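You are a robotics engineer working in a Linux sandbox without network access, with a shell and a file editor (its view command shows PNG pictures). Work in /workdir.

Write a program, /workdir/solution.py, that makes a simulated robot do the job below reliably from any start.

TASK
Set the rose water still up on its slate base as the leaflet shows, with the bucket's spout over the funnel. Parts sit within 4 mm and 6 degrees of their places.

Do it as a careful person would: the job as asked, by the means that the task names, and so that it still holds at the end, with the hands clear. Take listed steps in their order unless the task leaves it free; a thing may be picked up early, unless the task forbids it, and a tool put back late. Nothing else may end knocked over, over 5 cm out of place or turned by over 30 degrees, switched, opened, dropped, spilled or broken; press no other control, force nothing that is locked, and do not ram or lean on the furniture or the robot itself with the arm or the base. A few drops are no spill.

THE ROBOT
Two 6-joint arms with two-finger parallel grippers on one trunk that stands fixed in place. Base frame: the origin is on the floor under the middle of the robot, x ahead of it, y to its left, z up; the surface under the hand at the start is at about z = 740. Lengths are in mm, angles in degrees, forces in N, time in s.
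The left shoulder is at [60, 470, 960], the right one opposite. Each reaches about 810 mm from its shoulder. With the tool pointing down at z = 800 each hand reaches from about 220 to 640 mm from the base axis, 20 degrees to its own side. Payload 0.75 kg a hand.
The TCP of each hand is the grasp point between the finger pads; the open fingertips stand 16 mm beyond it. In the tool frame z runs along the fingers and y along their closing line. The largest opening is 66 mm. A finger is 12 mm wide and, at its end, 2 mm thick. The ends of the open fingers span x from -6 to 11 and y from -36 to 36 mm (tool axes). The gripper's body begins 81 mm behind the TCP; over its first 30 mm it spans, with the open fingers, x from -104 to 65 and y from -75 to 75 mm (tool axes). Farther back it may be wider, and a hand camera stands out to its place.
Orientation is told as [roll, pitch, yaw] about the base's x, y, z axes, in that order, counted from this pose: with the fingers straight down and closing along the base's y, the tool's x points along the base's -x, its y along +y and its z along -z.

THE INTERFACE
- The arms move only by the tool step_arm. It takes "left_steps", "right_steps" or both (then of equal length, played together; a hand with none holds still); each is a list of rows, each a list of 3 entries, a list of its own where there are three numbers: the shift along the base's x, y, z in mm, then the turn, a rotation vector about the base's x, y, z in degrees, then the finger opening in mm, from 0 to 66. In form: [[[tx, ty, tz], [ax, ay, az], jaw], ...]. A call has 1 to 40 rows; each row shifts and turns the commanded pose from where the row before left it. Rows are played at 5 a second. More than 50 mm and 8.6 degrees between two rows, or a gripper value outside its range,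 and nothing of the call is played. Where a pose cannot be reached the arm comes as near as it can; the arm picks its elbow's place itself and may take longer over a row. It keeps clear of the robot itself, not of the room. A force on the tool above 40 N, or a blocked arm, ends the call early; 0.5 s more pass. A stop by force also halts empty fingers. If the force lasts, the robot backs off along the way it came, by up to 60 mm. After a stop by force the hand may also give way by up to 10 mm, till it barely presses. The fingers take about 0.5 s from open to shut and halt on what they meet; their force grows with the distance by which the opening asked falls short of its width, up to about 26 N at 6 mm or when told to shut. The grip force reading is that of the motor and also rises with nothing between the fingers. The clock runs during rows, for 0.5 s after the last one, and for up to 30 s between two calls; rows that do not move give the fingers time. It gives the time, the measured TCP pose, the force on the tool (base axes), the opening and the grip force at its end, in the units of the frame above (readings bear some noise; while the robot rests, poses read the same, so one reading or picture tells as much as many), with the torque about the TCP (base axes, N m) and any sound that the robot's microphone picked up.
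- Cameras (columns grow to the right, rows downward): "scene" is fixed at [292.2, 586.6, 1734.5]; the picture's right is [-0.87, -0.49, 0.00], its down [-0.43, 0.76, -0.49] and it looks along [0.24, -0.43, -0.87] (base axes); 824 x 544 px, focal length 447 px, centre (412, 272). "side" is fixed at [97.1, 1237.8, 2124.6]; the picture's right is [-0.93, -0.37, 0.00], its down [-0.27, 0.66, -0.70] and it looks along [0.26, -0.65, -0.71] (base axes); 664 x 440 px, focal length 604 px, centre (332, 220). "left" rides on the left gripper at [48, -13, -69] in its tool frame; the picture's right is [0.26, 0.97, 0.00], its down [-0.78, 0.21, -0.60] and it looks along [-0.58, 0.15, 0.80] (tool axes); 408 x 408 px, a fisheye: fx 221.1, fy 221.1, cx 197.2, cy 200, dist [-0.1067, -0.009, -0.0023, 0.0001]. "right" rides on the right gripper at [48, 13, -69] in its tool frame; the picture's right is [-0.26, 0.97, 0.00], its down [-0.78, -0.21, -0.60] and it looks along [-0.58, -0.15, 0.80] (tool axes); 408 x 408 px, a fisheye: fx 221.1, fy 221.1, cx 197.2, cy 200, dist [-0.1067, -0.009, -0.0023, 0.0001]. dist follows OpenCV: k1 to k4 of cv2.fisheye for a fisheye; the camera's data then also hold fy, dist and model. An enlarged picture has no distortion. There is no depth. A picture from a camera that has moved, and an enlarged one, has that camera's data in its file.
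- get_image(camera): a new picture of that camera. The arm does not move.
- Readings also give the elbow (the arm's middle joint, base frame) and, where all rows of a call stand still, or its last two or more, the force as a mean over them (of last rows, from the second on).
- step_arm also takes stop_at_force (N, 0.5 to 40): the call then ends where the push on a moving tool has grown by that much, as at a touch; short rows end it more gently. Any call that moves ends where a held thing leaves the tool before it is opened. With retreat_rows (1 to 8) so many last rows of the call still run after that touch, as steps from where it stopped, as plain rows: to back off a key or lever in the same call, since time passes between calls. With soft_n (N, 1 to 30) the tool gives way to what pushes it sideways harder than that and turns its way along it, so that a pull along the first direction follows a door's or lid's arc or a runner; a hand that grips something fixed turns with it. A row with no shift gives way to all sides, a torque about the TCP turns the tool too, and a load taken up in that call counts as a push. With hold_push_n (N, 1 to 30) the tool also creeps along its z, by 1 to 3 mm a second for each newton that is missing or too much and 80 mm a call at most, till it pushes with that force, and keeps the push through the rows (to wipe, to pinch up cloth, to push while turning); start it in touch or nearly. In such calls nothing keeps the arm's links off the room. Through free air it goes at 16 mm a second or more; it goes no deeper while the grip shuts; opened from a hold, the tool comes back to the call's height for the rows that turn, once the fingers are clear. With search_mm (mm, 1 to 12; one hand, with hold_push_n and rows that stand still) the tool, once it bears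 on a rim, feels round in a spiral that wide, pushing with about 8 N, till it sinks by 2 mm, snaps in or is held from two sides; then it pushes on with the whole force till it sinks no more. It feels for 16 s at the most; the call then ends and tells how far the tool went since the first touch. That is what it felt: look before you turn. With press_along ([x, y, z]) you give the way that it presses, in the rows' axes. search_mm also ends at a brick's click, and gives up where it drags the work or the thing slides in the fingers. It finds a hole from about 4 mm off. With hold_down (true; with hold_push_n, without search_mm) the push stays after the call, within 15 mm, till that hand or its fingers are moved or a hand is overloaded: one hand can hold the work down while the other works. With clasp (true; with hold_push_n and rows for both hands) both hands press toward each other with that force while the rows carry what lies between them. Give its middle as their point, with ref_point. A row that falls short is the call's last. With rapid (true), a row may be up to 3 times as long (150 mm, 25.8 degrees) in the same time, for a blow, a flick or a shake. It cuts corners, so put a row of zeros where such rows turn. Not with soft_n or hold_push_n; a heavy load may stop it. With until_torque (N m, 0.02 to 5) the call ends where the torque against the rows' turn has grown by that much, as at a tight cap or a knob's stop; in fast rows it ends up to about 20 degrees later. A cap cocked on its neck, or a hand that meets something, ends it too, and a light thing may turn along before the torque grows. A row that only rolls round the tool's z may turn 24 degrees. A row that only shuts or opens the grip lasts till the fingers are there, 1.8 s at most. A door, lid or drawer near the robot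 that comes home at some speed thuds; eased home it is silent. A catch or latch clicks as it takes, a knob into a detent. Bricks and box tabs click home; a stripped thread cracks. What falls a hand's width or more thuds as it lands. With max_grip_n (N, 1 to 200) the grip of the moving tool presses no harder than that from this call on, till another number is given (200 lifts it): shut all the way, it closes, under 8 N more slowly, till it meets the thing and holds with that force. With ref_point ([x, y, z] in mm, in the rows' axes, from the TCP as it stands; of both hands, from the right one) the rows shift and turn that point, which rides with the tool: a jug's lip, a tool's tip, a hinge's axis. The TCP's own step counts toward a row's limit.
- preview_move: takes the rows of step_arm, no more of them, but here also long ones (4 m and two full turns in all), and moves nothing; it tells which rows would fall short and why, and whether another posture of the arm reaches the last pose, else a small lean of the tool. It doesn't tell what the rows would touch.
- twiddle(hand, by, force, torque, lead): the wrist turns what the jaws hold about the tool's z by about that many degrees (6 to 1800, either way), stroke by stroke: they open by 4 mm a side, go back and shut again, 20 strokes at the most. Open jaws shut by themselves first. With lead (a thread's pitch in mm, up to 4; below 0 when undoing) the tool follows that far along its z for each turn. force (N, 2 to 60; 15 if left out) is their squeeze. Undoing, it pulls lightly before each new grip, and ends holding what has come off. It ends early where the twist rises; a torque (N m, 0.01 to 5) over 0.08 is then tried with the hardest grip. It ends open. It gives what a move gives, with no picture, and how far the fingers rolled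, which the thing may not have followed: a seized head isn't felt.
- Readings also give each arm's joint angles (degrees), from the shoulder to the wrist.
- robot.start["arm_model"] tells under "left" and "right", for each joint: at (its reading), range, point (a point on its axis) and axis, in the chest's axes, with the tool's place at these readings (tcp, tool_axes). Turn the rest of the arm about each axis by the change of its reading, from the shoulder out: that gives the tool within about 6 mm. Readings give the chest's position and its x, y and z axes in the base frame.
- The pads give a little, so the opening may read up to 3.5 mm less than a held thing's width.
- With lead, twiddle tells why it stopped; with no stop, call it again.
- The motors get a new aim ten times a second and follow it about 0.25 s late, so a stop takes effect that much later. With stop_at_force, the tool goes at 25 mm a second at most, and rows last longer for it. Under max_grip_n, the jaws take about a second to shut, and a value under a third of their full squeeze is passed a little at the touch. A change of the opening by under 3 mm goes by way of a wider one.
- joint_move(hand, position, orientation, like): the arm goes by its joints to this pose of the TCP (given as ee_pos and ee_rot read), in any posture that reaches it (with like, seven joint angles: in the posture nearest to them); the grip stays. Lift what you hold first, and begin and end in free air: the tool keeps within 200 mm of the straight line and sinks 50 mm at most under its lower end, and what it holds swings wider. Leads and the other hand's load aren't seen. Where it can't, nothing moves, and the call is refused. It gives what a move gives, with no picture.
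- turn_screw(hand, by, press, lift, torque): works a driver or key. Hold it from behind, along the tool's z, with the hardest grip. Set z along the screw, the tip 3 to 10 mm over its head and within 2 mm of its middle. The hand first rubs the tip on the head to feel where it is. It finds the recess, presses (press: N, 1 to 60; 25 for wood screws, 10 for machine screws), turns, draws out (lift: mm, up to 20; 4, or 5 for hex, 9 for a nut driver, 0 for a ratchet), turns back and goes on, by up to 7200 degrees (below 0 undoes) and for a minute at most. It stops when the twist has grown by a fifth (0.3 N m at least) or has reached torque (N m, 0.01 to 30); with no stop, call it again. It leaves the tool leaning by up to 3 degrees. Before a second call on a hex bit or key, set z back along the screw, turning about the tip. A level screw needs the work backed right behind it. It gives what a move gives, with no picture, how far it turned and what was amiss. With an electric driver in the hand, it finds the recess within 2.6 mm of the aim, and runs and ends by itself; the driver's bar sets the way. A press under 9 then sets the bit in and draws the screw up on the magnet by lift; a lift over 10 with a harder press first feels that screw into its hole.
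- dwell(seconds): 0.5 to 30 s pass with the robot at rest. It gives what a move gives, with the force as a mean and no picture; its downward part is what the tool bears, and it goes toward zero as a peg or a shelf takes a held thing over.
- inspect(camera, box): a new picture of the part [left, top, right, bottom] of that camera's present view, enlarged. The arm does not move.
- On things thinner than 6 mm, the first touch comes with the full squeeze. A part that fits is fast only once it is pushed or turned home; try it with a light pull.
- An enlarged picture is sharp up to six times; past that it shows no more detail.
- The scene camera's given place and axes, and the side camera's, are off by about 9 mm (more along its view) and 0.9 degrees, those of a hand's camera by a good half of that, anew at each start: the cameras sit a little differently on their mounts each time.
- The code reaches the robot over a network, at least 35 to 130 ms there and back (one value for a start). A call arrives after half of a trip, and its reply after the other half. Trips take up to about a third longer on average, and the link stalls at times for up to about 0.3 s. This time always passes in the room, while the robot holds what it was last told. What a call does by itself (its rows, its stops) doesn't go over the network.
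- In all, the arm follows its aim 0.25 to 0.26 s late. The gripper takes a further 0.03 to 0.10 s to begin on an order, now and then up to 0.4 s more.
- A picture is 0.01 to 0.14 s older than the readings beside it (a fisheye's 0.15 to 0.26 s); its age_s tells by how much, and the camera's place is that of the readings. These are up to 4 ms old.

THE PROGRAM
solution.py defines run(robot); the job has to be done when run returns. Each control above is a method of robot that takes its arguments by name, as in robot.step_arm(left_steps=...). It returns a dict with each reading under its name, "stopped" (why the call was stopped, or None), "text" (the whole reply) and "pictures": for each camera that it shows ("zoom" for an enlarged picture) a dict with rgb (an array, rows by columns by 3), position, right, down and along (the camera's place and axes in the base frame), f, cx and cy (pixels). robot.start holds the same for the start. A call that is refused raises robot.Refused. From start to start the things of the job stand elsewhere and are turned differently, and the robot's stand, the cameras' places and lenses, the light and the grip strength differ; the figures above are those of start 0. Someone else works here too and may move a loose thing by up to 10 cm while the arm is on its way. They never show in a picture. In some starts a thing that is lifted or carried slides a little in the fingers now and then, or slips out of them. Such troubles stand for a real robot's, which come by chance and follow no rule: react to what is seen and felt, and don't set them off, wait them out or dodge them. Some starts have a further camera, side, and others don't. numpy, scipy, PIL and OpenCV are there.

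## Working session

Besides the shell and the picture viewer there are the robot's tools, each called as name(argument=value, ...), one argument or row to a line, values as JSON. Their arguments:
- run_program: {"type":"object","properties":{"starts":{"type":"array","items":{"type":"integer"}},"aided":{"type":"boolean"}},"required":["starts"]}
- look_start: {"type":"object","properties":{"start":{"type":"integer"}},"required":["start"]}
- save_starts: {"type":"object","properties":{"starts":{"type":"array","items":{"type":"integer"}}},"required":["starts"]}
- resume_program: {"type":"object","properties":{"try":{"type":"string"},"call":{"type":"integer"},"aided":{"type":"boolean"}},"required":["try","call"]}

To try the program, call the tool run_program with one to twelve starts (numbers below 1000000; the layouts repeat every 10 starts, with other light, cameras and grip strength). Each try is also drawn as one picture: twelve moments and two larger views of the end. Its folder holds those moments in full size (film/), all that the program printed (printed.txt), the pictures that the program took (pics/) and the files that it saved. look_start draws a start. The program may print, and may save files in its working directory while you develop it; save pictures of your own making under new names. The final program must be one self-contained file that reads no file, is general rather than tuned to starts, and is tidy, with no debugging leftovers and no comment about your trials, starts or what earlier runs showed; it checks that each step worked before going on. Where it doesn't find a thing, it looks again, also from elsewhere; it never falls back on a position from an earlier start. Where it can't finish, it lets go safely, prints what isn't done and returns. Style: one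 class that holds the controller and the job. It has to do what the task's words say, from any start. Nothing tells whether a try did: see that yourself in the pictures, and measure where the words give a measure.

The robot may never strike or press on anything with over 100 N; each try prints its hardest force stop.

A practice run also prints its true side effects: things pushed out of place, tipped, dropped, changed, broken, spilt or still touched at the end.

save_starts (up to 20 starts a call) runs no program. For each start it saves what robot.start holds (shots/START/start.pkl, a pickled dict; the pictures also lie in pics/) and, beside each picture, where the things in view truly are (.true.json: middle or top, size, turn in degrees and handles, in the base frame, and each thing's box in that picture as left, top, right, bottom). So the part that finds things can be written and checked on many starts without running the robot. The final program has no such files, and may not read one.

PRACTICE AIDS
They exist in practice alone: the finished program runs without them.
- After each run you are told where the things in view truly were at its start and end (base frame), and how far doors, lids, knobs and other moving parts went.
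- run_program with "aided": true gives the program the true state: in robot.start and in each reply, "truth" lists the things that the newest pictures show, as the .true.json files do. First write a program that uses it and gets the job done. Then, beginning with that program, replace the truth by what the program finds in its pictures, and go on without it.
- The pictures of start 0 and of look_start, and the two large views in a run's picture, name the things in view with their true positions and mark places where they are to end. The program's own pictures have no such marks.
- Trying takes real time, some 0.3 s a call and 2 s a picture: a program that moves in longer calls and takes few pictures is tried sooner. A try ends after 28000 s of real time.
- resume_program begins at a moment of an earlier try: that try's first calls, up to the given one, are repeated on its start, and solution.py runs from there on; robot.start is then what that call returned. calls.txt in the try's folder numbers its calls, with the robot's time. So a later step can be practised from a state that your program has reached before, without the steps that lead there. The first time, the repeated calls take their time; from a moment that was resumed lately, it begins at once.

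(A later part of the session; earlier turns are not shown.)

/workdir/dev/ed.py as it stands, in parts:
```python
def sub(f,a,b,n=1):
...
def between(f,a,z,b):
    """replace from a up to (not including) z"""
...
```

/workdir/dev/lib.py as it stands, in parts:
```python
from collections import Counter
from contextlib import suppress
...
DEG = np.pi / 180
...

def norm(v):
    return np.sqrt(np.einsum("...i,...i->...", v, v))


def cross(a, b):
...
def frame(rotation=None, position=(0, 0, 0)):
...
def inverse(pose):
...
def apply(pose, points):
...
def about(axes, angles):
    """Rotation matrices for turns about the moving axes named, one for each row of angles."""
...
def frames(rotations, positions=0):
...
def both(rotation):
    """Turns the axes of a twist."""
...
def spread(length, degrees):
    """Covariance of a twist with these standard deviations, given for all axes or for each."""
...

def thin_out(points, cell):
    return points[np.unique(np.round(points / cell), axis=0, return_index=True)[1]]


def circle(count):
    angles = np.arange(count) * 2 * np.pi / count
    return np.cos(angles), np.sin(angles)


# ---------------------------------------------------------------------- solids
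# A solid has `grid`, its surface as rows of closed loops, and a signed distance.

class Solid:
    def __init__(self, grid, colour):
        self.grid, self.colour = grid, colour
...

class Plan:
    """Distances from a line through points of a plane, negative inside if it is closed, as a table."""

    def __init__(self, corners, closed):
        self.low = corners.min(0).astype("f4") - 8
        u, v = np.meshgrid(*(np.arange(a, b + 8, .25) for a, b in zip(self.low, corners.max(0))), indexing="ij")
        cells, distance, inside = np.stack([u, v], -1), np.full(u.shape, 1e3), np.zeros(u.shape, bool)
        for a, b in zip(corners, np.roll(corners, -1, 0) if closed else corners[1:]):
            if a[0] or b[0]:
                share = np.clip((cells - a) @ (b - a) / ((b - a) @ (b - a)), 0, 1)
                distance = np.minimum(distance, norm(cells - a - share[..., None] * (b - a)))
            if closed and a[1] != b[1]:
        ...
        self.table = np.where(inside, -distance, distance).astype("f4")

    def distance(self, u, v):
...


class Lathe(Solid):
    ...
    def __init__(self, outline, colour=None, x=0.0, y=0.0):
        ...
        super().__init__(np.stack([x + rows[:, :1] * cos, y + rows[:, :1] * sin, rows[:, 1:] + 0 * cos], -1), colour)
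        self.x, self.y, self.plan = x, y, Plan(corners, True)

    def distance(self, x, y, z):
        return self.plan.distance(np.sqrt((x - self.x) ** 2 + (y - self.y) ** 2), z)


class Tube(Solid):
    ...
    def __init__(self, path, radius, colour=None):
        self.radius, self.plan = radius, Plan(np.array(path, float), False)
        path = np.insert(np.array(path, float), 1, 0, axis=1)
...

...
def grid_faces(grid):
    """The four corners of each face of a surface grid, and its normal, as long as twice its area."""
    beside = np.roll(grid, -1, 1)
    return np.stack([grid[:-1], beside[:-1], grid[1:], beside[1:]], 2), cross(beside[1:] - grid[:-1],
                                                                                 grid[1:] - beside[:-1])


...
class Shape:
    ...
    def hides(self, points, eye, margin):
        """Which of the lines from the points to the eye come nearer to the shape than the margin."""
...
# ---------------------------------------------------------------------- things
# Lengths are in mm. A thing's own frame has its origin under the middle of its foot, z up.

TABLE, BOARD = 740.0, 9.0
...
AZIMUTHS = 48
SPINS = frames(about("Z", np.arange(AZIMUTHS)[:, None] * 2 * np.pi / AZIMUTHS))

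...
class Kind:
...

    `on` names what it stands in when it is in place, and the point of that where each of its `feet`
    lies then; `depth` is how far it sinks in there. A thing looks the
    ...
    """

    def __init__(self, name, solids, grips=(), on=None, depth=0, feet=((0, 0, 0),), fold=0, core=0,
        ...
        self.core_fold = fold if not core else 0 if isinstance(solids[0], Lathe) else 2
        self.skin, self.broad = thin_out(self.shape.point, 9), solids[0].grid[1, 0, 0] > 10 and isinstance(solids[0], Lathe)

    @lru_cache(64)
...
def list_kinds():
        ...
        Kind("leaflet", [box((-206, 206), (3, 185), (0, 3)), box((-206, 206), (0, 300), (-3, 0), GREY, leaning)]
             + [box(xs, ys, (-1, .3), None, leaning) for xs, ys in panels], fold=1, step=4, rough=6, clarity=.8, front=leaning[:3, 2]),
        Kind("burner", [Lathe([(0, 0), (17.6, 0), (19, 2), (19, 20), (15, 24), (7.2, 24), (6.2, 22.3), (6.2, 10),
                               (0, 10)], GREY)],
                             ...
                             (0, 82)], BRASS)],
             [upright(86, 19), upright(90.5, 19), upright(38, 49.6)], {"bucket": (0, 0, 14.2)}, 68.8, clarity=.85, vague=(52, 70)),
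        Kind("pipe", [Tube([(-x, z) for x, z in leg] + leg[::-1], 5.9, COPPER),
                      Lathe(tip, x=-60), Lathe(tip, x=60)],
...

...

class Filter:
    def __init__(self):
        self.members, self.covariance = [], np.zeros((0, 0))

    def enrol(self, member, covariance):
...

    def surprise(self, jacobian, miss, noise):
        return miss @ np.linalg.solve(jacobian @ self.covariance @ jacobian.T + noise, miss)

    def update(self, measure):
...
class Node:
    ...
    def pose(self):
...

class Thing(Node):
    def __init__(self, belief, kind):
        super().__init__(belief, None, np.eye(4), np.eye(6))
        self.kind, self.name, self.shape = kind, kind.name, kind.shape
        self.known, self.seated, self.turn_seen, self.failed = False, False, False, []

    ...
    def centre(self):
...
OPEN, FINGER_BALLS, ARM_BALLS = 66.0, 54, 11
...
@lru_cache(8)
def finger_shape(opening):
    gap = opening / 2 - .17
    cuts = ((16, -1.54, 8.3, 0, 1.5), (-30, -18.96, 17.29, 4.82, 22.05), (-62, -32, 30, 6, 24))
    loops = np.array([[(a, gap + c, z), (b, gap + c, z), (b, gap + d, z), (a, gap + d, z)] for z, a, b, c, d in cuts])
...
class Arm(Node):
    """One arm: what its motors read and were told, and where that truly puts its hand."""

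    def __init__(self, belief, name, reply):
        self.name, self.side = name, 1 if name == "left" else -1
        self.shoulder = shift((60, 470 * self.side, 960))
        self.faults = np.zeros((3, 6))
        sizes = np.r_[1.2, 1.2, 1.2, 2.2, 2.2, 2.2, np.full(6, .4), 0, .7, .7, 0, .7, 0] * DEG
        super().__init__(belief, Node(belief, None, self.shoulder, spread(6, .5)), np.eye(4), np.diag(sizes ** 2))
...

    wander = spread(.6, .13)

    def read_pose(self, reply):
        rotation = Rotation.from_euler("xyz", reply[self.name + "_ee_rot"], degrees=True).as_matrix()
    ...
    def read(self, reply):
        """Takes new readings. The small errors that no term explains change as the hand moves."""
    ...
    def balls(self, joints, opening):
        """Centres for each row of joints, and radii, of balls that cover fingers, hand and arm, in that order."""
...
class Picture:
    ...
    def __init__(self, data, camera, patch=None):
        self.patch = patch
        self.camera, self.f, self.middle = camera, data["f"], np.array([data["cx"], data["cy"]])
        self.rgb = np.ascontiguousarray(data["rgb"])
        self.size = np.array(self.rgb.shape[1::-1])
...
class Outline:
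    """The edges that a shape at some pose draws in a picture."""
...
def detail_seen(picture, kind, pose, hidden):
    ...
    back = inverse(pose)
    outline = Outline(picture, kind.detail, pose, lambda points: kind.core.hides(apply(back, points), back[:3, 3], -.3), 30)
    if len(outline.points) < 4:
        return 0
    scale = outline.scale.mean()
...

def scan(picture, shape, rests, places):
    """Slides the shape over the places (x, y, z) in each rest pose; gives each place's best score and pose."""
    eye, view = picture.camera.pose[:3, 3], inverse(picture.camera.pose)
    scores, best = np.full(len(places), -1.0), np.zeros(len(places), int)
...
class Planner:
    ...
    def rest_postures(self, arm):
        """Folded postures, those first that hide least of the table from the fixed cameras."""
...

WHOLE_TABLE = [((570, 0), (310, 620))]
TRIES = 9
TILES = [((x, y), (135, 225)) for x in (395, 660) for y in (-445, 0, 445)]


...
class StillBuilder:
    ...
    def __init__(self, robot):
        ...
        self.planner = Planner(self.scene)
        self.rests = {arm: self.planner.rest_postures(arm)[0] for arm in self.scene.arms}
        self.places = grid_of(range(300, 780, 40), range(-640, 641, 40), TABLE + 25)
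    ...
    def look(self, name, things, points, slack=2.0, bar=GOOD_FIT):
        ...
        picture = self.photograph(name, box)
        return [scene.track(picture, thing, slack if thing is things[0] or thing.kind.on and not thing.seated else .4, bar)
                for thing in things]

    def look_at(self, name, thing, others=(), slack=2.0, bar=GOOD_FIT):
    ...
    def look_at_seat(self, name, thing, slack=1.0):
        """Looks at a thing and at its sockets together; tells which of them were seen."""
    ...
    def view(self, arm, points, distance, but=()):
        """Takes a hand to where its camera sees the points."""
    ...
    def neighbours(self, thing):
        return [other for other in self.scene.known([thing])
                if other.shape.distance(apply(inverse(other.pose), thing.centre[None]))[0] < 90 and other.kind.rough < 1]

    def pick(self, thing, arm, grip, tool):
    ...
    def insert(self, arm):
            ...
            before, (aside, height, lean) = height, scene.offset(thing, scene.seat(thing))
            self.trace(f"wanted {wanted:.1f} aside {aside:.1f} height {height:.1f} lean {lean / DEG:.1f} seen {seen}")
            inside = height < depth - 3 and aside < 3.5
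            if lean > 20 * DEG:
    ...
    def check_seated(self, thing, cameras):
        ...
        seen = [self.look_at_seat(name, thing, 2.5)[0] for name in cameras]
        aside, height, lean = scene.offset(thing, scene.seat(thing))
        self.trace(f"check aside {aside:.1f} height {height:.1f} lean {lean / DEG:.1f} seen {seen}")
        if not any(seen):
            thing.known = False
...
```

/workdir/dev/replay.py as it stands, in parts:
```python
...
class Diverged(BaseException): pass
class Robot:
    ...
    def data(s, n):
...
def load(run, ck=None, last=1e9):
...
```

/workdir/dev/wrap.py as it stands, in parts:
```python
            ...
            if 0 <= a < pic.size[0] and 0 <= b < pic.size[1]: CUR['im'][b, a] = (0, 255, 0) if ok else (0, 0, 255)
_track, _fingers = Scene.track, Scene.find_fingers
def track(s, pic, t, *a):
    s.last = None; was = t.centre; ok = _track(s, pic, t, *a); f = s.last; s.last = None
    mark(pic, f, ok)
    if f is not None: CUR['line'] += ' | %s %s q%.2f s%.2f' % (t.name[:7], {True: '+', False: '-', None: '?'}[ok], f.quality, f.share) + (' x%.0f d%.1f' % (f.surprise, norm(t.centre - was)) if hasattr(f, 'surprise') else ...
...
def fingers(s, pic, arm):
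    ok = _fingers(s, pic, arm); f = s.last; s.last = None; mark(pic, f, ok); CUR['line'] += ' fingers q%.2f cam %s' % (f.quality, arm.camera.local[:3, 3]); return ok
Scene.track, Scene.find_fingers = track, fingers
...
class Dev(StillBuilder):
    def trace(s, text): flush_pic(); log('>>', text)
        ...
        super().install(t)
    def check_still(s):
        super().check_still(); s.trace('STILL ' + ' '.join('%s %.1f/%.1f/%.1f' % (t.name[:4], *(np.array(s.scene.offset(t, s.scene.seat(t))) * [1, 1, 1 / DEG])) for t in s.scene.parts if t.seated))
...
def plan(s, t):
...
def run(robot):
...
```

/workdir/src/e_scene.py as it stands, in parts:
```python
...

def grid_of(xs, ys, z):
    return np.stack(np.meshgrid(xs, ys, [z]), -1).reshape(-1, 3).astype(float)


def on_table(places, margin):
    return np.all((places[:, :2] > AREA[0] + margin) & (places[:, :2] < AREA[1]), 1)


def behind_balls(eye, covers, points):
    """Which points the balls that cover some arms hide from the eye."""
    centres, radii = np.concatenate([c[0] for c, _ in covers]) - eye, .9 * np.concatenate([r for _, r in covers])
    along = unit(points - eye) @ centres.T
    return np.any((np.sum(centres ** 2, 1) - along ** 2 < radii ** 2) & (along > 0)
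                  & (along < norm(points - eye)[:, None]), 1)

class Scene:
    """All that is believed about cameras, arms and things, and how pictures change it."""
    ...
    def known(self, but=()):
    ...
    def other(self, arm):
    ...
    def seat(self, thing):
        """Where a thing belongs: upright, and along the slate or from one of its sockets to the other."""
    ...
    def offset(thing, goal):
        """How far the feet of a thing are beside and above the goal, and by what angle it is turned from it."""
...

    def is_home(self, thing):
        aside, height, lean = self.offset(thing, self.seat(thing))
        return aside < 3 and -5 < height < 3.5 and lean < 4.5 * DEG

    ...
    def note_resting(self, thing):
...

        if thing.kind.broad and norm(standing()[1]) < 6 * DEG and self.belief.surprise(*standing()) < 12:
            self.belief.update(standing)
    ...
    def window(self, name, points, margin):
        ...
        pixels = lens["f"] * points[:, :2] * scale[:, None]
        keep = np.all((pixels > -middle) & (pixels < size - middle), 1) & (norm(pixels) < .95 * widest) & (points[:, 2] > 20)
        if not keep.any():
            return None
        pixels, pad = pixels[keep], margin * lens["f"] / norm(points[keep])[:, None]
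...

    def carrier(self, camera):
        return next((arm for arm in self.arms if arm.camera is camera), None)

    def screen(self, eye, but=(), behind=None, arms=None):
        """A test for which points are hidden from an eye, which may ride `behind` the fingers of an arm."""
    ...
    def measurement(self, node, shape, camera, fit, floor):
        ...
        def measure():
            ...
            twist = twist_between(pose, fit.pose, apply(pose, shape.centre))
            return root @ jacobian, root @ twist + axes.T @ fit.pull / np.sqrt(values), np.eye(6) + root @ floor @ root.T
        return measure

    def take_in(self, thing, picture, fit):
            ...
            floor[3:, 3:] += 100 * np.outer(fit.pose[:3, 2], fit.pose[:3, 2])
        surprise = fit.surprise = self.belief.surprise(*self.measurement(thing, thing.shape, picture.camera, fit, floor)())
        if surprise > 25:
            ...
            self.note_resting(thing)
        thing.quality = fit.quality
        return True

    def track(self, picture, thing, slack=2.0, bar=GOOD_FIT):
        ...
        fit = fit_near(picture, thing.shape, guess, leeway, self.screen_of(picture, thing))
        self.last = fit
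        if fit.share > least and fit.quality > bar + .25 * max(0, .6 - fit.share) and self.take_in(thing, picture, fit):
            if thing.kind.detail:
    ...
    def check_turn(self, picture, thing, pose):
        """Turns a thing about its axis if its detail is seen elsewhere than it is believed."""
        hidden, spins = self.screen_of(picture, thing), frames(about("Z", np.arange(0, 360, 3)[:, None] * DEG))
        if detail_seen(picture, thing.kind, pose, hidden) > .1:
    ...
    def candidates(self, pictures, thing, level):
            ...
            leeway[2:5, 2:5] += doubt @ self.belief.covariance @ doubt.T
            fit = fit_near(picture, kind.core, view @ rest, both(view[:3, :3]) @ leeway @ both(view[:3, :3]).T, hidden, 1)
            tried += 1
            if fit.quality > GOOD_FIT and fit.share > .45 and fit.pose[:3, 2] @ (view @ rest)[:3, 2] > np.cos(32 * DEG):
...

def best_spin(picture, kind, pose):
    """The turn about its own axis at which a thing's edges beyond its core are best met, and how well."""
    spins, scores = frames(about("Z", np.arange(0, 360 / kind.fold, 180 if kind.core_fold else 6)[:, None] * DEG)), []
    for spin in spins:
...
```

```bash
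cd /workdir; cat src/f_plan.py; cat dev/build.sh
```

```text
# -------------------------------------------------------------------- planning

FAR, LIFT, BACK, HOVER = 30.0, 32.0, 45.0, 25.0
STRIDE = np.array([500, 500, 400, 120, 200, 80])
PLATFORM_EDGE, PLATFORM_TOP, ROOM_SIDE = 200, 850, 780


class Grip:
    """A way to pinch a thing: the hand's poses in the thing's frame, one for each side it may come from.

    The fingertips go `beyond` the site and lean by `tilt` from its axis. A `tight` grip is for
    cramped or far places: it opens less, comes in more from above and makes do with less room.
    """

    def __init__(self, kind, number, beyond, tilt, tight):
        self.site, self.width = kind.grips[number]
        self.tilt, self.opening = tilt, min(OPEN, round(self.width + (12 if tight else 16)))
        self.rise, self.least = (2.0, -1.0) if tight else (0.0, 0.0)
        self.tools = self.site @ SPINS @ frame(turn(-EY * tilt) @ DOWN) @ shift((-2.7, 0, beyond - 16))
        self.cost = 1.2 * number + .3 * (8 - beyond) + 3 * tight
        self.free = np.full(AZIMUTHS, True) if tight else np.arange(AZIMUTHS) % 2 == 0
        for opening, back, gap in ((self.width + 3, 0, .2), (self.opening, 0, 2), (self.opening, 10, 2), (self.opening, 25, 2)):
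            balls, tools = hand_balls(opening, 0), self.backed(self.tools[:AZIMUTHS if kind.keyed else 1], back)
            centres = balls[:, :3] @ tools[:, :3, :3].transpose(0, 2, 1) + tools[:, None, :3, 3]
            gaps = kind.shape.distance(centres.reshape(-1, 3)).reshape(len(tools), -1) - balls[:, 3]
            self.free &= (gaps[:, :FINGER_BALLS].min(1) > gap) & (gaps[:, FINGER_BALLS:].min(1) > 5)

    def backed(self, tools, distance):
        """Hand poses drawn back along the way in."""
        tools = tools.copy()
        tools[..., :3, 3] += distance * unit(self.rise * EZ - tools[..., :3, 2])
        return tools


@lru_cache(2)
def grips_for(kind, tight):
    grips = [Grip(kind, number, beyond, tilt * DEG, tight) for number in range(len(kind.grips)) for beyond in (8, 4)
             for tilt in (range(-135, 136, 5) if tight else range(-180, 180, 15))]
    return [grip for grip in grips if grip.free.any()]


class Planner:
    """Chooses grips, places and ways that keep clear of all that the scene holds."""

    def __init__(self, scene):
        self.scene, self.floor = scene, TABLE + 180
        self.chance, self.eyes = np.random.default_rng(0), []

    def gaps(self, centres, radii, but):
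        """How far each ball is from the nearest thing, up to FAR."""
        x, y, z = centres.transpose(2, 0, 1)
        floor = np.where(x > PLATFORM_EDGE, self.floor, TABLE)
        gaps = np.min([z - floor, np.maximum(x - PLATFORM_EDGE, z - PLATFORM_TOP), ROOM_SIDE - np.abs(y)], 0)
        gaps, radii = np.minimum(gaps - radii, FAR), np.broadcast_to(radii, gaps.shape)
        for thing in self.scene.known(but):
            near = np.nonzero(norm(centres - thing.centre) - radii < thing.shape.radius + FAR)
            points = apply(inverse(thing.pose), centres[near])
            close = norm(np.maximum(np.abs(points - thing.shape.centre) - thing.shape.half, 0)) - radii[near] < FAR
            if close.any():
                near, doubt = tuple(index[close] for index in near), 2 * max(0, thing.kind.rough - 1)
                gaps[near] = np.minimum(gaps[near], thing.shape.distance(points[close]) - radii[near] - doubt)
        return gaps

    def room(self, arm, joints, opening, but=()):
        """For each posture, by how much the arm is farther from things and from itself than it must be."""
        centres, radii = arm.balls(joints, opening)
        margins = np.r_[np.full(FINGER_BALLS, 2.0), np.full(len(radii) - FINGER_BALLS - ARM_BALLS, 7), [15] * ARM_BALLS]
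        hand, own = slice(FINGER_BALLS - 6, -ARM_BALLS - 3), slice(1 - ARM_BALLS, None)
        apart = norm(centres[:, hand, None] - centres[:, None, own]) - radii[hand, None] - radii[own]
        return np.where(apart.min((1, 2)) > -6, self.gaps(centres, radii + margins, but).min(1), -FAR)

    def rate(self, arm, tools, grip, thing, lift, leeway=0.0):
        """How well the hand can come to each pose, and lift the thing from it; -inf if it cannot."""
        joints, least = arm.solve(tools), grip.least - leeway
        left, scores = np.flatnonzero(in_range(joints, -leeway * DEG)), np.full(len(tools), -np.inf)
        room, spare = np.full(len(tools), 6.0), np.full(len(tools), 14.0)
        for poses in (tools, grip.backed(tools, BACK), shift(EZ * lift) @ tools, grip.backed(tools, BACK / 2)):
            if len(left):
                postures = arm.solve(poses[left])
                spare[left] = np.minimum(spare[left], np.minimum(postures - LOWEST, HIGHEST - postures).min(1) / DEG)
                keep = (spare[left] > 3 + 3 * grip.least - leeway) & (np.abs(postures - joints[left]).max(1) < 40 * DEG)
                left, postures = left[keep], postures[keep]
            if len(left):
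                room[left] = np.minimum(room[left], self.room(arm, postures, grip.opening, [thing]))
                left = left[room[left] > least]
        scores[left] = room[left] + .35 * spare[left] - np.abs(joints[left]) @ [0, 0, 0, 1, 0, .5]
        return scores

    def rate_grips(self, grips, thing, pose, lift, wanted=True):
        """The same for each arm, grip and side, on the thing at a pose; also gives the hand's poses."""
        if not thing.kind.keyed:
            pose = pose @ frame(turn(EZ * np.arctan2(pose[2, 1], pose[2, 0])))
        tools, scores = pose @ np.array([grip.tools for grip in grips]), np.full((2, len(grips), AZIMUTHS), -np.inf)
        for opening, grip in {grip.opening: grip for grip in grips}.items():
            alike = np.array([one.free & (one.opening == opening) for one in grips])
            for arm, own, some in zip(self.scene.arms, scores, np.broadcast_to(wanted & alike, scores.shape)):
                if some.any():
                    own[some] = self.rate(arm, tools[some], grip, thing, lift)
        weight = cross(apply(pose, thing.shape.centre) - apply(pose, np.array([one.site[:3, 3] for one in grips])), EZ)
        return scores - .12 * np.abs(np.sum(weight[:, None] * tools[..., :3, 1], -1)), tools

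    def rate_goal(self, grips, thing, goal, lift, wanted=True):
        """How well each arm, grip and side serves to put the thing at the goal, turned as it may be."""
        if thing.kind.keyed:
            return np.max([self.rate_grips(grips, thing, goal @ spin, lift, wanted)[0] for spin in thing.kind.turns], 0)
        rows = np.any(np.atleast_3d(wanted), 2, keepdims=True)
        return self.rate_grips(grips, thing, goal, lift, rows)[0].max(2, keepdims=True)

    def choose_grip(self, grips, thing, pose, ends):
        """The best (score, arm, grip, hand pose) to take the thing from a pose, given each grip's worth at the end."""
        scores, tools = self.rate_grips(grips, thing, pose, LIFT, np.isfinite(ends))
        scores += ends - [[grip.cost] for grip in grips] - np.abs(np.array([grip.tools for grip in grips])[..., 2, 0] + .45)
        for tool in thing.failed:
            scores -= 3 * (np.sum(tools[..., :3, :3] * tool[:3, :3], (2, 3)) > 2.75)
        arm, row, side = best = np.unravel_index(np.argmax(scores), scores.shape)
        return (scores[best], self.scene.arms[arm], grips[row], tools[row, side]) if np.isfinite(scores[best]) else None

    def choose_turn(self, arm, goal, lift):
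        """How the goal is best turned about its axis for the thing as it now lies in the hand, or None."""
        thing = arm.held
        tools = goal @ thing.kind.turns @ inverse(thing.local)
        scores = self.rate(arm, tools, arm.grip, thing, lift, 2) - .002 * norm(STRIDE * (arm.solve(tools) - arm.joints))
        return thing.kind.turns[np.argmax(scores)] if np.isfinite(scores.max()) else None

    def free_spots(self, thing, lying=False):
        """Poses for the thing, upright or as it now lies, on free table or board, the roomiest first."""
        kind, places = thing.kind, grid_of(range(350, 661, 20), range(-480, 481, 20), TABLE)
        rotation = thing.pose[:3, :3] if lying else np.eye(3)
        rest = frame(rotation, np.r_[-rotation[:2] @ kind.core.centre, -np.min(kind.shape.point @ rotation[2])])
        places[:, 2] = self.scene.ground(places)
        others = np.vstack([apply(other.pose, other.kind.skin)[:, :2] for other in self.scene.known([thing])])
        free = cdist(places[:, :2], others).min(1) - kind.core.half[:2].max()
        free[places[:, 2] > TABLE + BOARD] = 0
        worth = np.minimum(free, 50) - .15 * norm(places[:, :2] - [450, 0])
        for _ in range(14):
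            best = np.argmax(np.where(free > 10, worth, -np.inf))
            if free[best] > 10:
                free[norm(places - places[best]) < 55] = 0
                spins = SPINS[::6] if lying else SPINS[:AZIMUTHS // kind.fold:6] if kind.keyed else SPINS[:1]
                for spot in shift(places[best]) @ spins @ rest:
                    if cdist(apply(spot, kind.skin)[:, :2], others).min() > 10:
                        yield spot

    def stopovers(self, thing, grips, lying):
        """Free spots that the thing can be taken to, each with the best grip for that."""
        usable = np.isfinite(self.rate_grips(grips, thing, thing.pose, LIFT)[0])
        for spot in self.free_spots(thing, lying) if usable.any() else ():
            first = self.choose_grip(grips, thing, thing.pose, self.rate_goal(grips, thing, spot, HOVER, usable))
            if first:
                yield spot, first

    def plan(self, thing):
        """(arm, grip, hand pose, stopover): how to take the thing to its seat, or else to a stopover, or None.

        Where no stopover leads straight to the seat, it is the one that offers most grips from the thing's top.
        """
        kind, seat, options, found = thing.kind, self.scene.seat(thing), [], []
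        for tight in (False, True):
            grips = grips_for(kind, tight)
            options.append((grips, self.rate_goal(grips, thing, seat, kind.depth + HOVER)))
            direct = self.choose_grip(grips, thing, thing.pose, options[-1][1])
            if direct:
                return *direct[1:], None
        ways, usual = [option for option in options if np.isfinite(option[1]).any()], options[0][0]
        for lying in (False, True)[:1 + (thing.pose[2, 2] < .9)] if ways else ():
            for grips, _ in options:
                for spot, first in islice(self.stopovers(thing, grips, lying), 16):
                    onward = self.choose_grip(ways[0][0], thing, spot, ways[0][1])
                    if onward:
                        worth = onward[0] - .3 * len(found)
                    else:
                        counts = np.isfinite(self.rate_grips(usual, thing, spot, LIFT)[0]).sum((0, 2))
                        worth = np.sqrt(counts @ [max(0, np.cos(grip.tilt)) for grip in usual])
                    found.append((bool(onward), worth + first[0], *first[1:], spot))
                    if sum(one[0] for one in found) >= 4:
                        break
                if any(one[0] for one in found):
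                    return max(found, key=lambda one: one[:2])[2:]
        return max(found, key=lambda one: one[1])[2:] if found else None

    def way_room(self, arm, joints, opening):
        """The room on a way: for the arm, for what it holds, and from the other arm."""
        room, (centres, radii) = self.room(arm, joints, opening, [arm.held]), arm.balls(joints, opening)
        centres, radii = centres[:, FINGER_BALLS - 12:], radii[FINGER_BALLS - 12:]
        if arm.held:
            tools, points = arm.true_links(joints)[2], apply(arm.held.local, thin_out(arm.held.kind.skin, 16))
            load = points @ tools[:, :3, :3].transpose(0, 2, 1) + tools[:, None, :3, 3]
            room = np.minimum(room, self.gaps(load, 8.0, [arm.held]).min(1))
            centres, radii = np.concatenate([centres, load], 1), np.r_[radii, np.full(len(points), 8)]
        other = self.scene.other(arm)
        theirs, sizes = other.balls(other.joints[None], OPEN)
        apart = (cdist(centres.reshape(-1, 3), theirs[0]) - sizes).min(1).reshape(len(joints), -1) - radii
        return np.minimum(room, apart.min(1) - 25)

    def route(self, arm, goal, opening, berth, tipping):
        """Postures that lead the arm to a posture by straight joint moves, or None.

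        The way keeps a berth where its ends allow, and tips what is held by no more than `tipping` beyond them.
        """
        ends = np.array([arm.joints, goal])
        tools, slack = arm.true_links(ends)[2], self.way_room(arm, ends, opening) - 1
        whole = twist_between(*tools, tools[0, :3, 3])
        poses = [shift(EZ * lift) @ nudge(tools[0], share * whole, tools[0, :3, 3]) @ shift(-EZ * back)
                 for share in (0, .33, .67, 1) for lift, back in ((0, 50), (50, 0), (60, 60), (130, 0), (210, 0))]
        random = ends[0] + self.chance.uniform(-.1, 1.1, (60, 1)) * (ends[1] - ends[0]) \
            + self.chance.normal((0, -.35, 0, 0, .2, 0), (.2, .2, .25, .2, .3, .3), (60, 6))
        nodes = np.vstack([arm.solve(np.array(poses)), random])
        nodes = nodes[in_range(nodes)]
        nodes = np.vstack([ends, nodes[self.way_room(arm, nodes, opening) > berth]])

        def lean(joints):
            return np.arccos(np.clip(arm.true_links(joints)[2][:, 2, :3] @ arm.held.local[:3, 2], -1, 1))

        def is_free(a, b):
            joints = np.linspace(nodes[a], nodes[b], int(lengths[a, b] / 14) + 3)
            need = np.minimum(np.min(slack + .008 * berth * cdist(joints * STRIDE, ends * STRIDE), 1), berth)
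            return np.all(self.way_room(arm, joints, opening) > need) and not (
                arm.held and lean(joints).max() > lean(ends).max() + tipping)

        lengths, proven = cdist(nodes * STRIDE, nodes * STRIDE) + 30, set()
        for _ in range(300):
            before, path = dijkstra(lengths, indices=0, return_predecessors=True)[1], [1]
            while path[0] > 0:
                path.insert(0, before[path[0]])
            if path[0] < 0:
                break
            for a, b in zip(path, path[1:]):
                if (a, b) not in proven and not is_free(a, b):
                    lengths[a, b] = lengths[b, a] = 0
                    break
                proven.add((a, b))
            else:
                return nodes[path]
        return None

    def viewpoint(self, arm, points, distance, but=()):
        """A posture from which the hand's camera sees the points clearly and unlike before, or None."""
        scene, target = self.scene, points.mean(0)
        window = unit(np.array([-.3, .07 * arm.side, .95]))
        angles = self.chance.uniform((-180, 5, -100), (180, 60, 100), (600, 3)) * DEG * [1, -1, 1]
        turns = about("ZYZ", angles) @ DOWN @ swing(window, EZ)
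        sights = turns @ window
        eyes = target - distance * self.chance.uniform(.85, 1.4, (len(sights), 1)) * sights
        joints = arm.solve(frames(turns, eyes - turns @ arm.camera.local[:3, 3]))
        worth = -.001 * norm(STRIDE * (joints - arm.joints)) - .3 * np.abs(joints[:, 3]) - .005 * norm(eyes - target)
        for eye in self.eyes[-8:]:
            worth -= 2 * np.exp(-norm(eyes - eye) / (.4 * distance))
        usable = np.flatnonzero(in_range(joints, 5 * DEG))
        usable = usable[self.room(arm, joints[usable], OPEN) > 15] if len(usable) else usable
        usable, points = usable[np.argsort(-worth[usable])[:12]], points[::1 + len(points) // 40]
        if not len(usable):
            return None
        best = max(usable, key=lambda k: worth[k] - 4 * scene.screen(eyes[k], but, arms=[scene.other(arm)])(points).mean())
        self.eyes.append(eyes[best])
        return joints[best]

    def rest_postures(self, arm):
        """Folded postures, those first that hide least of the table from the fixed cameras."""
        scene, places = self.scene, grid_of(range(320, 720, 50), range(-550, 551, 50), TABLE + 30)
        postures = np.array([[waist * arm.side, -28, 122, 0, 72, 0] for waist in (-78, -45, 0, 30)]) * DEG

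        def hiding(posture):
            covers = [arm.balls(posture[None], OPEN)]
            return sum(behind_balls(scene.cameras[name].pose[:3, 3], covers, places).mean() * weight
                       for name, weight in zip(scene.fixed, (1, .5)))
        return sorted(postures, key=hiding)
#!/bin/bash
# usage: build.sh [extra files]  -> dev/lib.py (all src) and solution.py (src + extras)
cd /workdir; cat src/*.py > dev/lib.py; cat dev/lib.py "$@" > solution.py
```

```bash
cd /workdir/dev; cat replay.py; cat t_smoke.py; cat ed.py; awk 'length>120{print FILENAME": "FNR": "length}' ../src/*.py; free -m; ls ../runs/016_start73 | head -40; du -sh ../runs; df -h /workdir | tail -1
```

```text
"""usage: from replay import *; b, robot = load('011_start39'[, 'pot'])  -> builder + robot that replays recorded replies"""
import sys, os, pickle, glob, types, cv2, numpy as np
class Diverged(BaseException): pass
class Robot:
    class Refused(Exception): pass
    def __init__(s, run, first=0, last=1e9):
        d = f'/workdir/runs/{run}'; s.rec, s.last = {}, last; f = open(d + '/rec.pkl', 'rb'); zs = []
        s.start = pickle.load(open(d + '/start.pkl', 'rb')) if os.path.exists(d + '/start.pkl') else None
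        while True:
            try: r = pickle.load(f)
            except EOFError: break
            s.rec[r[0]] = r
            if r[1] == 'inspect': zs.append(r[0])
        files = sorted(glob.glob(d + '/pics/*_zoom.png'), key=lambda p: int(p.split('/')[-1].split('_')[0]))
        s.files = dict(zip(zs, files[-len(zs):])); s.n = first
    def data(s, n):
        p = dict(s.rec[n][3]['pictures']['zoom']); p['rgb'] = cv2.imread(s.files[n])[:, :, ::-1].copy(); return p
    def __getattr__(s, name):
        def call(**k):
            s.n += 1
            if s.n > s.last or s.n not in s.rec or s.rec[s.n][1] != name or k.get('camera') != s.rec[s.n][2].get('camera'): raise Diverged(s.n, name)
            rep = dict(s.rec[s.n][3])
            if name == 'inspect': rep['pictures'] = {'zoom': s.data(s.n)}
            return rep
        return call
def load(run, ck=None, last=1e9):
    d = f'/tmp/rp_start{run.split("start")[-1]}'; os.makedirs(d + '/ov', exist_ok=True); os.chdir(d)
    m = types.ModuleType('<run_path>'); sys.modules['<run_path>'] = m
    exec(compile(open('/workdir/dev/lib.py').read() + open('/workdir/dev/wrap.py').read(), '/workdir/solution.py', 'exec'), m.__dict__)
    r = Robot(run, 0, last); spy = m.Spy(r)
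    if ck:
        u = m.Upk(open(f'/workdir/runs/{run}/ck_{ck}.pkl', 'rb')); u.robot = spy; spy.n, dd = u.load(); r.n = spy.n; b = m.Dev.__new__(m.Dev); b.__dict__ = dd
    else: b = m.Dev(spy)
    return m, b, r
from replay import *
m,b,r=load(sys.argv[1],None,int(sys.argv[2]))
try: b.run()
except Diverged as e: print('diverged',e)
def sub(f,a,b,n=1):
    f='/workdir/'+{'a':'src/a_geometry.py','b':'src/b_things.py','c':'src/c_estimate.py','d':'src/d_vision.py','e':'src/e_scene.py','f':'src/f_plan.py','g':'src/g_job.py','w':'dev/wrap.py'}[f]
    s=open(f).read(); assert s.count(a)>=1,(f,a); assert n==0 or s.count(a)==1,('many',f,a); open(f,'w').write(s.replace(a,b))
def between(f,a,z,b):
    """replace from a up to (not including) z"""
    g='/workdir/'+{'a':'src/a_geometry.py','b':'src/b_things.py','c':'src/c_estimate.py','d':'src/d_vision.py','e':'src/e_scene.py','f':'src/f_plan.py','g':'src/g_job.py','w':'dev/wrap.py'}[f]
    s=open(g).read(); assert s.count(a)==1,(f,a,s.count(a)); i=s.index(a); j=s.index(z,i+1) if z else len(s); open(g,'w').write(s[:i]+b+s[j:])
../src/b_things.py: 40: 124
../src/b_things.py: 85: 135
../src/b_things.py: 130: 131
../src/d_vision.py: 182: 124
../src/e_scene.py: 133: 125
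../src/e_scene.py: 188: 121
../src/e_scene.py: 199: 123
../src/e_scene.py: 301: 122
../src/f_plan.py: 24: 128
../src/f_plan.py: 114: 124
../src/f_plan.py: 255: 123
../src/g_job.py: 125: 123
../src/g_job.py: 275: 121
               total        used        free      shared  buff/cache   available
Mem:            3987         389        3051          13         806        3597
Swap:              0           0           0
calls.txt
ck_basket.pkl
ck_bottle.pkl
ck_bucket.pkl
ck_burner.pkl
ck_coil.pkl
ck_column.pkl
ck_dome.pkl
ck_funnel.pkl
ck_pillar.pkl
ck_pipe.pkl
ck_pot.pkl
ck_sieve.pkl
ck_sieve2.pkl
ck_stand.pkl
ck_wick.pkl
film
film.png
log.txt
ov
pics
printed.txt
rec.pkl
solution.py
start.pkl
4.5G	../runs
/dev/vda        252G  6.2G   76G   8% /
```

```bash
cd /workdir/dev; cat > tidy1.py <<'E'
from ed import *
# ---- geometry
sub('a','from collections import Counter','''"""Sets the rose water still up on its slate base.

The robot knows the shapes of the parts and finds them by their edges in its pictures. One filter holds
what it believes about cameras, arms and things. Part by part, in the leaflet's order, it plans a grip,
picks the part up, lowers it into its socket under the eye of its hand's camera, and checks that it sits.
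Lengths are in mm and angles in radians. A pose is a 4 x 4 matrix; a twist is a shift and a rotation vector.
"""

from collections import Counter''')
sub('a','''def norm(v):
''','''def norm(v):
''')
sub('a','''def thin_out(points, cell):
''','''def thin_out(points, cell):
    """One of the points for each cube of this size."""
''')
sub('a','''def circle(count):
''','''def circle(count):
    """Cosines and sines of so many even steps round a circle."""
''')
sub('a','''# ---------------------------------------------------------------------- solids
# A solid has `grid`, its surface as rows of closed loops, and a signed distance.

class Solid:
''','''def grid_of(xs, ys, z):
    return np.stack(np.meshgrid(xs, ys, [z]), -1).reshape(-1, 3).astype(float)


def turns_about_z(degrees):
    return frames(about("Z", np.asarray(degrees)[:, None] * DEG))


# ---------------------------------------------------------------------- solids

class Solid:
    """A body with `grid`, its surface as rows of closed loops, and a signed `distance`."""

''')
sub('e','''def grid_of(xs, ys, z):
    return np.stack(np.meshgrid(xs, ys, [z]), -1).reshape(-1, 3).astype(float)


''','')
sub('a','class Plan:','class Profile:'); sub('a','self.x, self.y, self.plan = x, y, Plan(corners, True)','self.x, self.y, self.profile = x, y, Profile(corners, True)')
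sub('a','self.radius, self.plan = radius, Plan(','self.radius, self.profile = radius, Profile('); sub('a','self.plan.distance','self.profile.distance',0)
sub('a','''    beside = np.roll(grid, -1, 1)
    return np.stack([grid[:-1], beside[:-1], grid[1:], beside[1:]], 2), cross(beside[1:] - grid[:-1],
                                                                                 grid[1:] - beside[:-1])
''','''    beside = np.roll(grid, -1, 1)
    corners = np.stack([grid[:-1], beside[:-1], grid[1:], beside[1:]], 2)
    return corners, cross(beside[1:] - grid[:-1], grid[1:] - beside[:-1])
''')
# ---- things
sub('b','# Lengths are in mm. A thing\'s own frame has its origin under the middle of its foot, z up.','# A thing\'s own frame has its origin under the middle of its foot, z up. Colours are shares of red, green and blue.')
sub('b','SPINS = frames(about("Z", np.arange(AZIMUTHS)[:, None] * 2 * np.pi / AZIMUTHS))','SPINS = turns_about_z(np.arange(AZIMUTHS) * 360 / AZIMUTHS)')
between('b','    `on` names what it stands in','    def __init__','''    `on` names what it stands in when it is in place, and the point of that where each of its `feet` lies
    then; `depth` is how far it sinks in there. It looks the same after 1/`fold` of a turn about its axis
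    (0: after any turn), and that turn matters to the hand and the job only if it is `keyed`. Its first
    `core` solids, if any, look the same after more turns than that; the others are its detail. Its
    measures hold to within `rough`.
    """

''')
sub('b','''        self.skin, self.broad = thin_out(self.shape.point, 9), solids[0].grid[1, 0, 0] > 10 and isinstance(solids[0], Lathe)
''','''        self.skin = thin_out(self.shape.point, 9)
        self.broad_footed = isinstance(solids[0], Lathe) and solids[0].grid[1, 0, 0] > 10
''')
sub('e','thing.kind.broad and','thing.kind.broad_footed and')
sub('b','''for xs, ys in panels], fold=1, step=4, rough=6, clarity=.8, front=leaning[:3, 2]),''','''for xs, ys in panels],
             fold=1, step=4, rough=6, clarity=.8, front=leaning[:3, 2]),''')
sub('b','''{"bucket": (0, 0, 14.2)}, 68.8, clarity=.85, vague=(52, 70)),''','''{"bucket": (0, 0, 14.2)}, 68.8,
             clarity=.85, vague=(52, 70)),''')
# ---- estimate
sub('c','''class Filter:
''','''class Filter:
    """The joint covariance of the errors of all its members."""

''')
sub('c','''    def surprise(self, jacobian, miss, noise):
''','''    def surprise(self, jacobian, miss, noise):
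        """The squared size of a measurement's miss, in standard errors."""
''')
sub('c','''class Thing(Node):
''','''class Thing(Node):
    """A part or a piece of furniture. `tried` holds the hand poses at which it has been pinched so far."""

''')
sub('c','self.turn_seen, self.failed','self.turn_seen, self.tried'); sub('f','thing.failed','thing.tried'); sub('g','thing.failed','thing.tried',0)
sub('c','''    """One arm: what its motors read and were told, and where that truly puts its hand."""
''','''    """One arm: what its motors read and were told, and where that truly puts its hand.

    It is `adrift` while the aim that its motors hold is not known.
    """

    wander = spread(.6, .13)
''')
sub('c','''    wander = spread(.6, .13)

    def read_pose''','''    def read_pose''')
sub('c','''def finger_shape(opening):
''','''def finger_shape(opening):
    """The two fingers in the tool's frame."""
''')
# ---- vision
sub('d','''        self.patch = patch
        self.camera, self.f, self.middle = camera, data["f"], np.array([data["cx"], data["cy"]])
''','''        self.camera, self.patch = camera, patch
        self.f, self.middle = data["f"], np.array([data["cx"], data["cy"]])
''')
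sub('d','''    outline = Outline(picture, kind.detail, pose, lambda points: kind.core.hides(apply(back, points), back[:3, 3], -.3), 30)
''','''    outline = Outline(picture, kind.detail, pose,
                      lambda points: kind.core.hides(apply(back, points), back[:3, 3], -.3), 30)
''')
s=open('/workdir/src/e_scene.py').read(); i=s.index('\n\ndef best_spin'); best=s[i:]; open('/workdir/src/e_scene.py','w').write(s[:i])
best=best.replace('''spins, scores = frames(about("Z", np.arange(0, 360 / kind.fold, 180 if kind.core_fold else 6)[:, None] * DEG)), []''','''spins, scores = turns_about_z(np.arange(0, 360 / kind.fold, 180 if kind.core_fold else 6)), []''')
sub('d','\n\ndef scan(picture',best+'\n\ndef scan(picture')
# ---- scene
sub('e','frames(about("Z", np.arange(0, 360, 3)[:, None] * DEG))','turns_about_z(np.arange(0, 360, 3))')
sub('e','''        keep = np.all((pixels > -middle) & (pixels < size - middle), 1) & (norm(pixels) < .95 * widest) & (points[:, 2] > 20)
''','''        keep = np.all((pixels > -middle) & (pixels < size - middle), 1)
        keep &= (norm(pixels) < .95 * widest) & (points[:, 2] > 20)
''')
sub('e','''            return root @ jacobian, root @ twist + axes.T @ fit.pull / np.sqrt(values), np.eye(6) + root @ floor @ root.T
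''','''            miss = root @ twist + axes.T @ fit.pull / np.sqrt(values)
            return root @ jacobian, miss, np.eye(6) + root @ floor @ root.T
''')
sub('e','surprise = fit.surprise = self','surprise = self'); sub('e','        thing.quality = fit.quality\n',''); sub('e','        self.last = fit\n','',0)
sub('e','''            fit = fit_near(picture, kind.core, view @ rest, both(view[:3, :3]) @ leeway @ both(view[:3, :3]).T, hidden, 1)
''','''            axes = both(view[:3, :3])
            fit = fit_near(picture, kind.core, view @ rest, axes @ leeway @ axes.T, hidden, 1)
''')
sub('e','''    def is_home(self, thing):
''','''    def is_home(self, thing):
        """Whether a thing is believed to sit in its socket, with a margin to what the job allows."""
''')
sub('e','''    def carrier(self, camera):
''','''    def carrier(self, camera):
        """The arm that a camera rides on, or None."""
''')
# ---- plan
sub('f','''FAR, LIFT, BACK, HOVER = 30.0, 32.0, 45.0, 25.0
STRIDE = np.array([500, 500, 400, 120, 200, 80])
PLATFORM_EDGE, PLATFORM_TOP, ROOM_SIDE = 200, 850, 780
''','''FAR = 30.0                                          # gaps wider than this count as free air
LIFT, BACK, HOVER = 32.0, 45.0, 25.0                # straight ways: off the table, along the fingers, over a socket
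STRIDE = np.array([500, 500, 400, 120, 200, 80])    # what a radian of each joint counts as in a way's length
PLATFORM_EDGE, PLATFORM_TOP, ROOM_SIDE = 200, 850, 780
''')
sub('f','''        for opening, back, gap in ((self.width + 3, 0, .2), (self.opening, 0, 2), (self.opening, 10, 2), (self.opening, 25, 2)):
''','''        for opening, back, gap in [(self.width + 3, 0, .2)] + [(self.opening, back, 2) for back in (0, 10, 25)]:
''')
sub('f','''        scores += ends - [[grip.cost] for grip in grips] - np.abs(np.array([grip.tools for grip in grips])[..., 2, 0] + .45)
''','''        slant = np.abs(np.array([grip.tools for grip in grips])[..., 2, 0] + .45)
        scores += ends - [[grip.cost] for grip in grips] - slant
''')
sub('f','''        best = max(usable, key=lambda k: worth[k] - 4 * scene.screen(eyes[k], but, arms=[scene.other(arm)])(points).mean())
''','''        hidden = [scene.screen(eye, but, arms=[scene.other(arm)])(points).mean() for eye in eyes[usable]]
        best = usable[np.argmax(worth[usable] - 4 * np.array(hidden))]
''')
between('f','    def rest_postures','','''    def rest_posture(self, arm):
        """The folded posture that hides least of the table from the fixed cameras."""
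        scene, places = self.scene, grid_of(range(320, 720, 50), range(-550, 551, 50), TABLE + 30)
        postures = np.array([[waist * arm.side, -28, 122, 0, 72, 0] for waist in (-78, -45, 0, 30)]) * DEG

        def hiding(posture):
            covers = [arm.balls(posture[None], OPEN)]
            return sum(behind_balls(scene.cameras[name].pose[:3, 3], covers, places).mean() * weight
                       for name, weight in zip(scene.fixed, (1, .5)))
        return min(postures, key=hiding)
''')
sub('g','rest_postures(arm)[0]','rest_posture(arm)')
# ---- job
sub('g','''WHOLE_TABLE = [((570, 0), (310, 620))]
TRIES = 9
TILES = [((x, y), (135, 225)) for x in (395, 660) for y in (-445, 0, 445)]
''','''WHOLE_TABLE = [((570, 0), (310, 620))]
TILES = [((x, y), (135, 225)) for x in (395, 660) for y in (-445, 0, 445)]
TRIES = 9
''')
sub('g','''        return [scene.track(picture, thing, slack if thing is things[0] or thing.kind.on and not thing.seated else .4, bar)
                for thing in things]
''','''        slacks = [slack] + [slack if thing.kind.on and not thing.seated else .4 for thing in things[1:]]
        return [scene.track(picture, thing, own, bar) for thing, own in zip(things, slacks)]
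''')
sub('g','''        return [other for other in self.scene.known([thing])
                if other.shape.distance(apply(inverse(other.pose), thing.centre[None]))[0] < 90 and other.kind.rough < 1]
''','''        return [other for other in self.scene.known([thing]) if other.kind.rough < 1
                and other.shape.distance(apply(inverse(other.pose), thing.centre[None]))[0] < 90]
''')
sub('g','''            self.trace(f"wanted {wanted:.1f} aside {aside:.1f} height {height:.1f} lean {lean / DEG:.1f} seen {seen}")
''','')
sub('g','''        aside, height, lean = scene.offset(thing, scene.seat(thing))
        self.trace(f"check aside {aside:.1f} height {height:.1f} lean {lean / DEG:.1f} seen {seen}")
''','')
# ---- dev wrapper hooks
sub('w','''_track, _fingers = Scene.track, Scene.find_fingers
def track(s, pic, t, *a):
    s.last = None; was = t.centre; ok = _track(s, pic, t, *a); f = s.last; s.last = None
''','''_track, _fingers, _near, _take, _surprise, LAST = Scene.track, Scene.find_fingers, fit_near, Scene.take_in, Filter.surprise, {}
def fit_near(*a):
    LAST['fit'] = _near(*a); return LAST['fit']
def surprise(s, *a):
    x = _surprise(s, *a); LAST.setdefault('x', x); return x
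def take_in(s, t, pic, fit):
    LAST.pop('x', 0); ok = _take(s, t, pic, fit); fit.surprise = LAST['x']
    if ok: t.quality = fit.quality
    return ok
Filter.surprise, Scene.take_in = surprise, take_in
def track(s, pic, t, *a):
    LAST['fit'] = None; was = t.centre; ok = _track(s, pic, t, *a); f = LAST['fit']
''')
sub('w',"f = s.last; s.last = None; mark","f = LAST['fit']; mark")
sub('w','''    def check_still(s):''','''    def look_at_seat(s, name, t, *a):
        seen = super().look_at_seat(name, t, *a); o = s.scene.offset(t, s.scene.seat(t)); w = sys._getframe(1).f_locals.get('wanted')
        s.trace(('check' if a else f'wanted {w:.1f}' if w is not None else 'far') + f' aside {o[0]:.1f} height {o[1]:.1f} lean {o[2] / DEG:.1f} seen {seen}'); return seen
    def check_still(s):''')
E
python tidy1.py && cd .. && dev/build.sh dev/wrap.py && awk 'length>120{print FILENAME": "FNR": "length}' src/*.py; grep -n "trace\|\.last\b" src/*.py
cat > dev/t_same.py <<'E'
from replay import *
import replay
m,b,r=load(sys.argv[1],None,int(sys.argv[2]))
orig=Robot.__getattr__
def ga(s,name):
    f=orig(s,name)
    def call(**k):
        rep=f(**k); rk=s.rec[s.n][2]
        flat=lambda d: np.array([float(x) for x in __import__('re').findall(r'-?\d+\.?\d*(?:e-?\d+)?',repr(d))])
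        a,c=flat(k),flat(rk)
        if a.shape!=c.shape or np.abs(a-c).max()>1e-3: raise Diverged(s.n,name,str(k)[:200],str(rk)[:200])
        return rep
    return call
Robot.__getattr__=ga
try: b.run()
except Diverged as e: print('diverged',e)
E
cd dev; export OMP_NUM_THREADS=1 OPENBLAS_NUM_THREADS=1; time python t_same.py 016_start73 9999
```

```text
survey 37s cpu 38 ['stand [ 8.6 13.1  7.9] t27/17']
the sieve is not where it was
The still is set up.
real	2m41.874s
user	2m41.056s
sys	0m1.858s
```

```bash
cd /workdir/dev; export OMP_NUM_THREADS=1 OPENBLAS_NUM_THREADS=1; cat > t_mem.py <<'E'
from replay import *
import resource
m,b,r=load(sys.argv[1],None,int(sys.argv[2]))
try: b.run()
except Diverged as e: print('diverged',e)
print(resource.getrusage(0).ru_maxrss/1e3,'MB')
E
python t_mem.py 016_start72 200
```

```text
survey 72s cpu 72 []
the right arm was stopped: stopped in row 10 (right hand): the held thing left the tool; the commanded pose is now the measured one
diverged (201, 'step_arm')
268.86 MB
```

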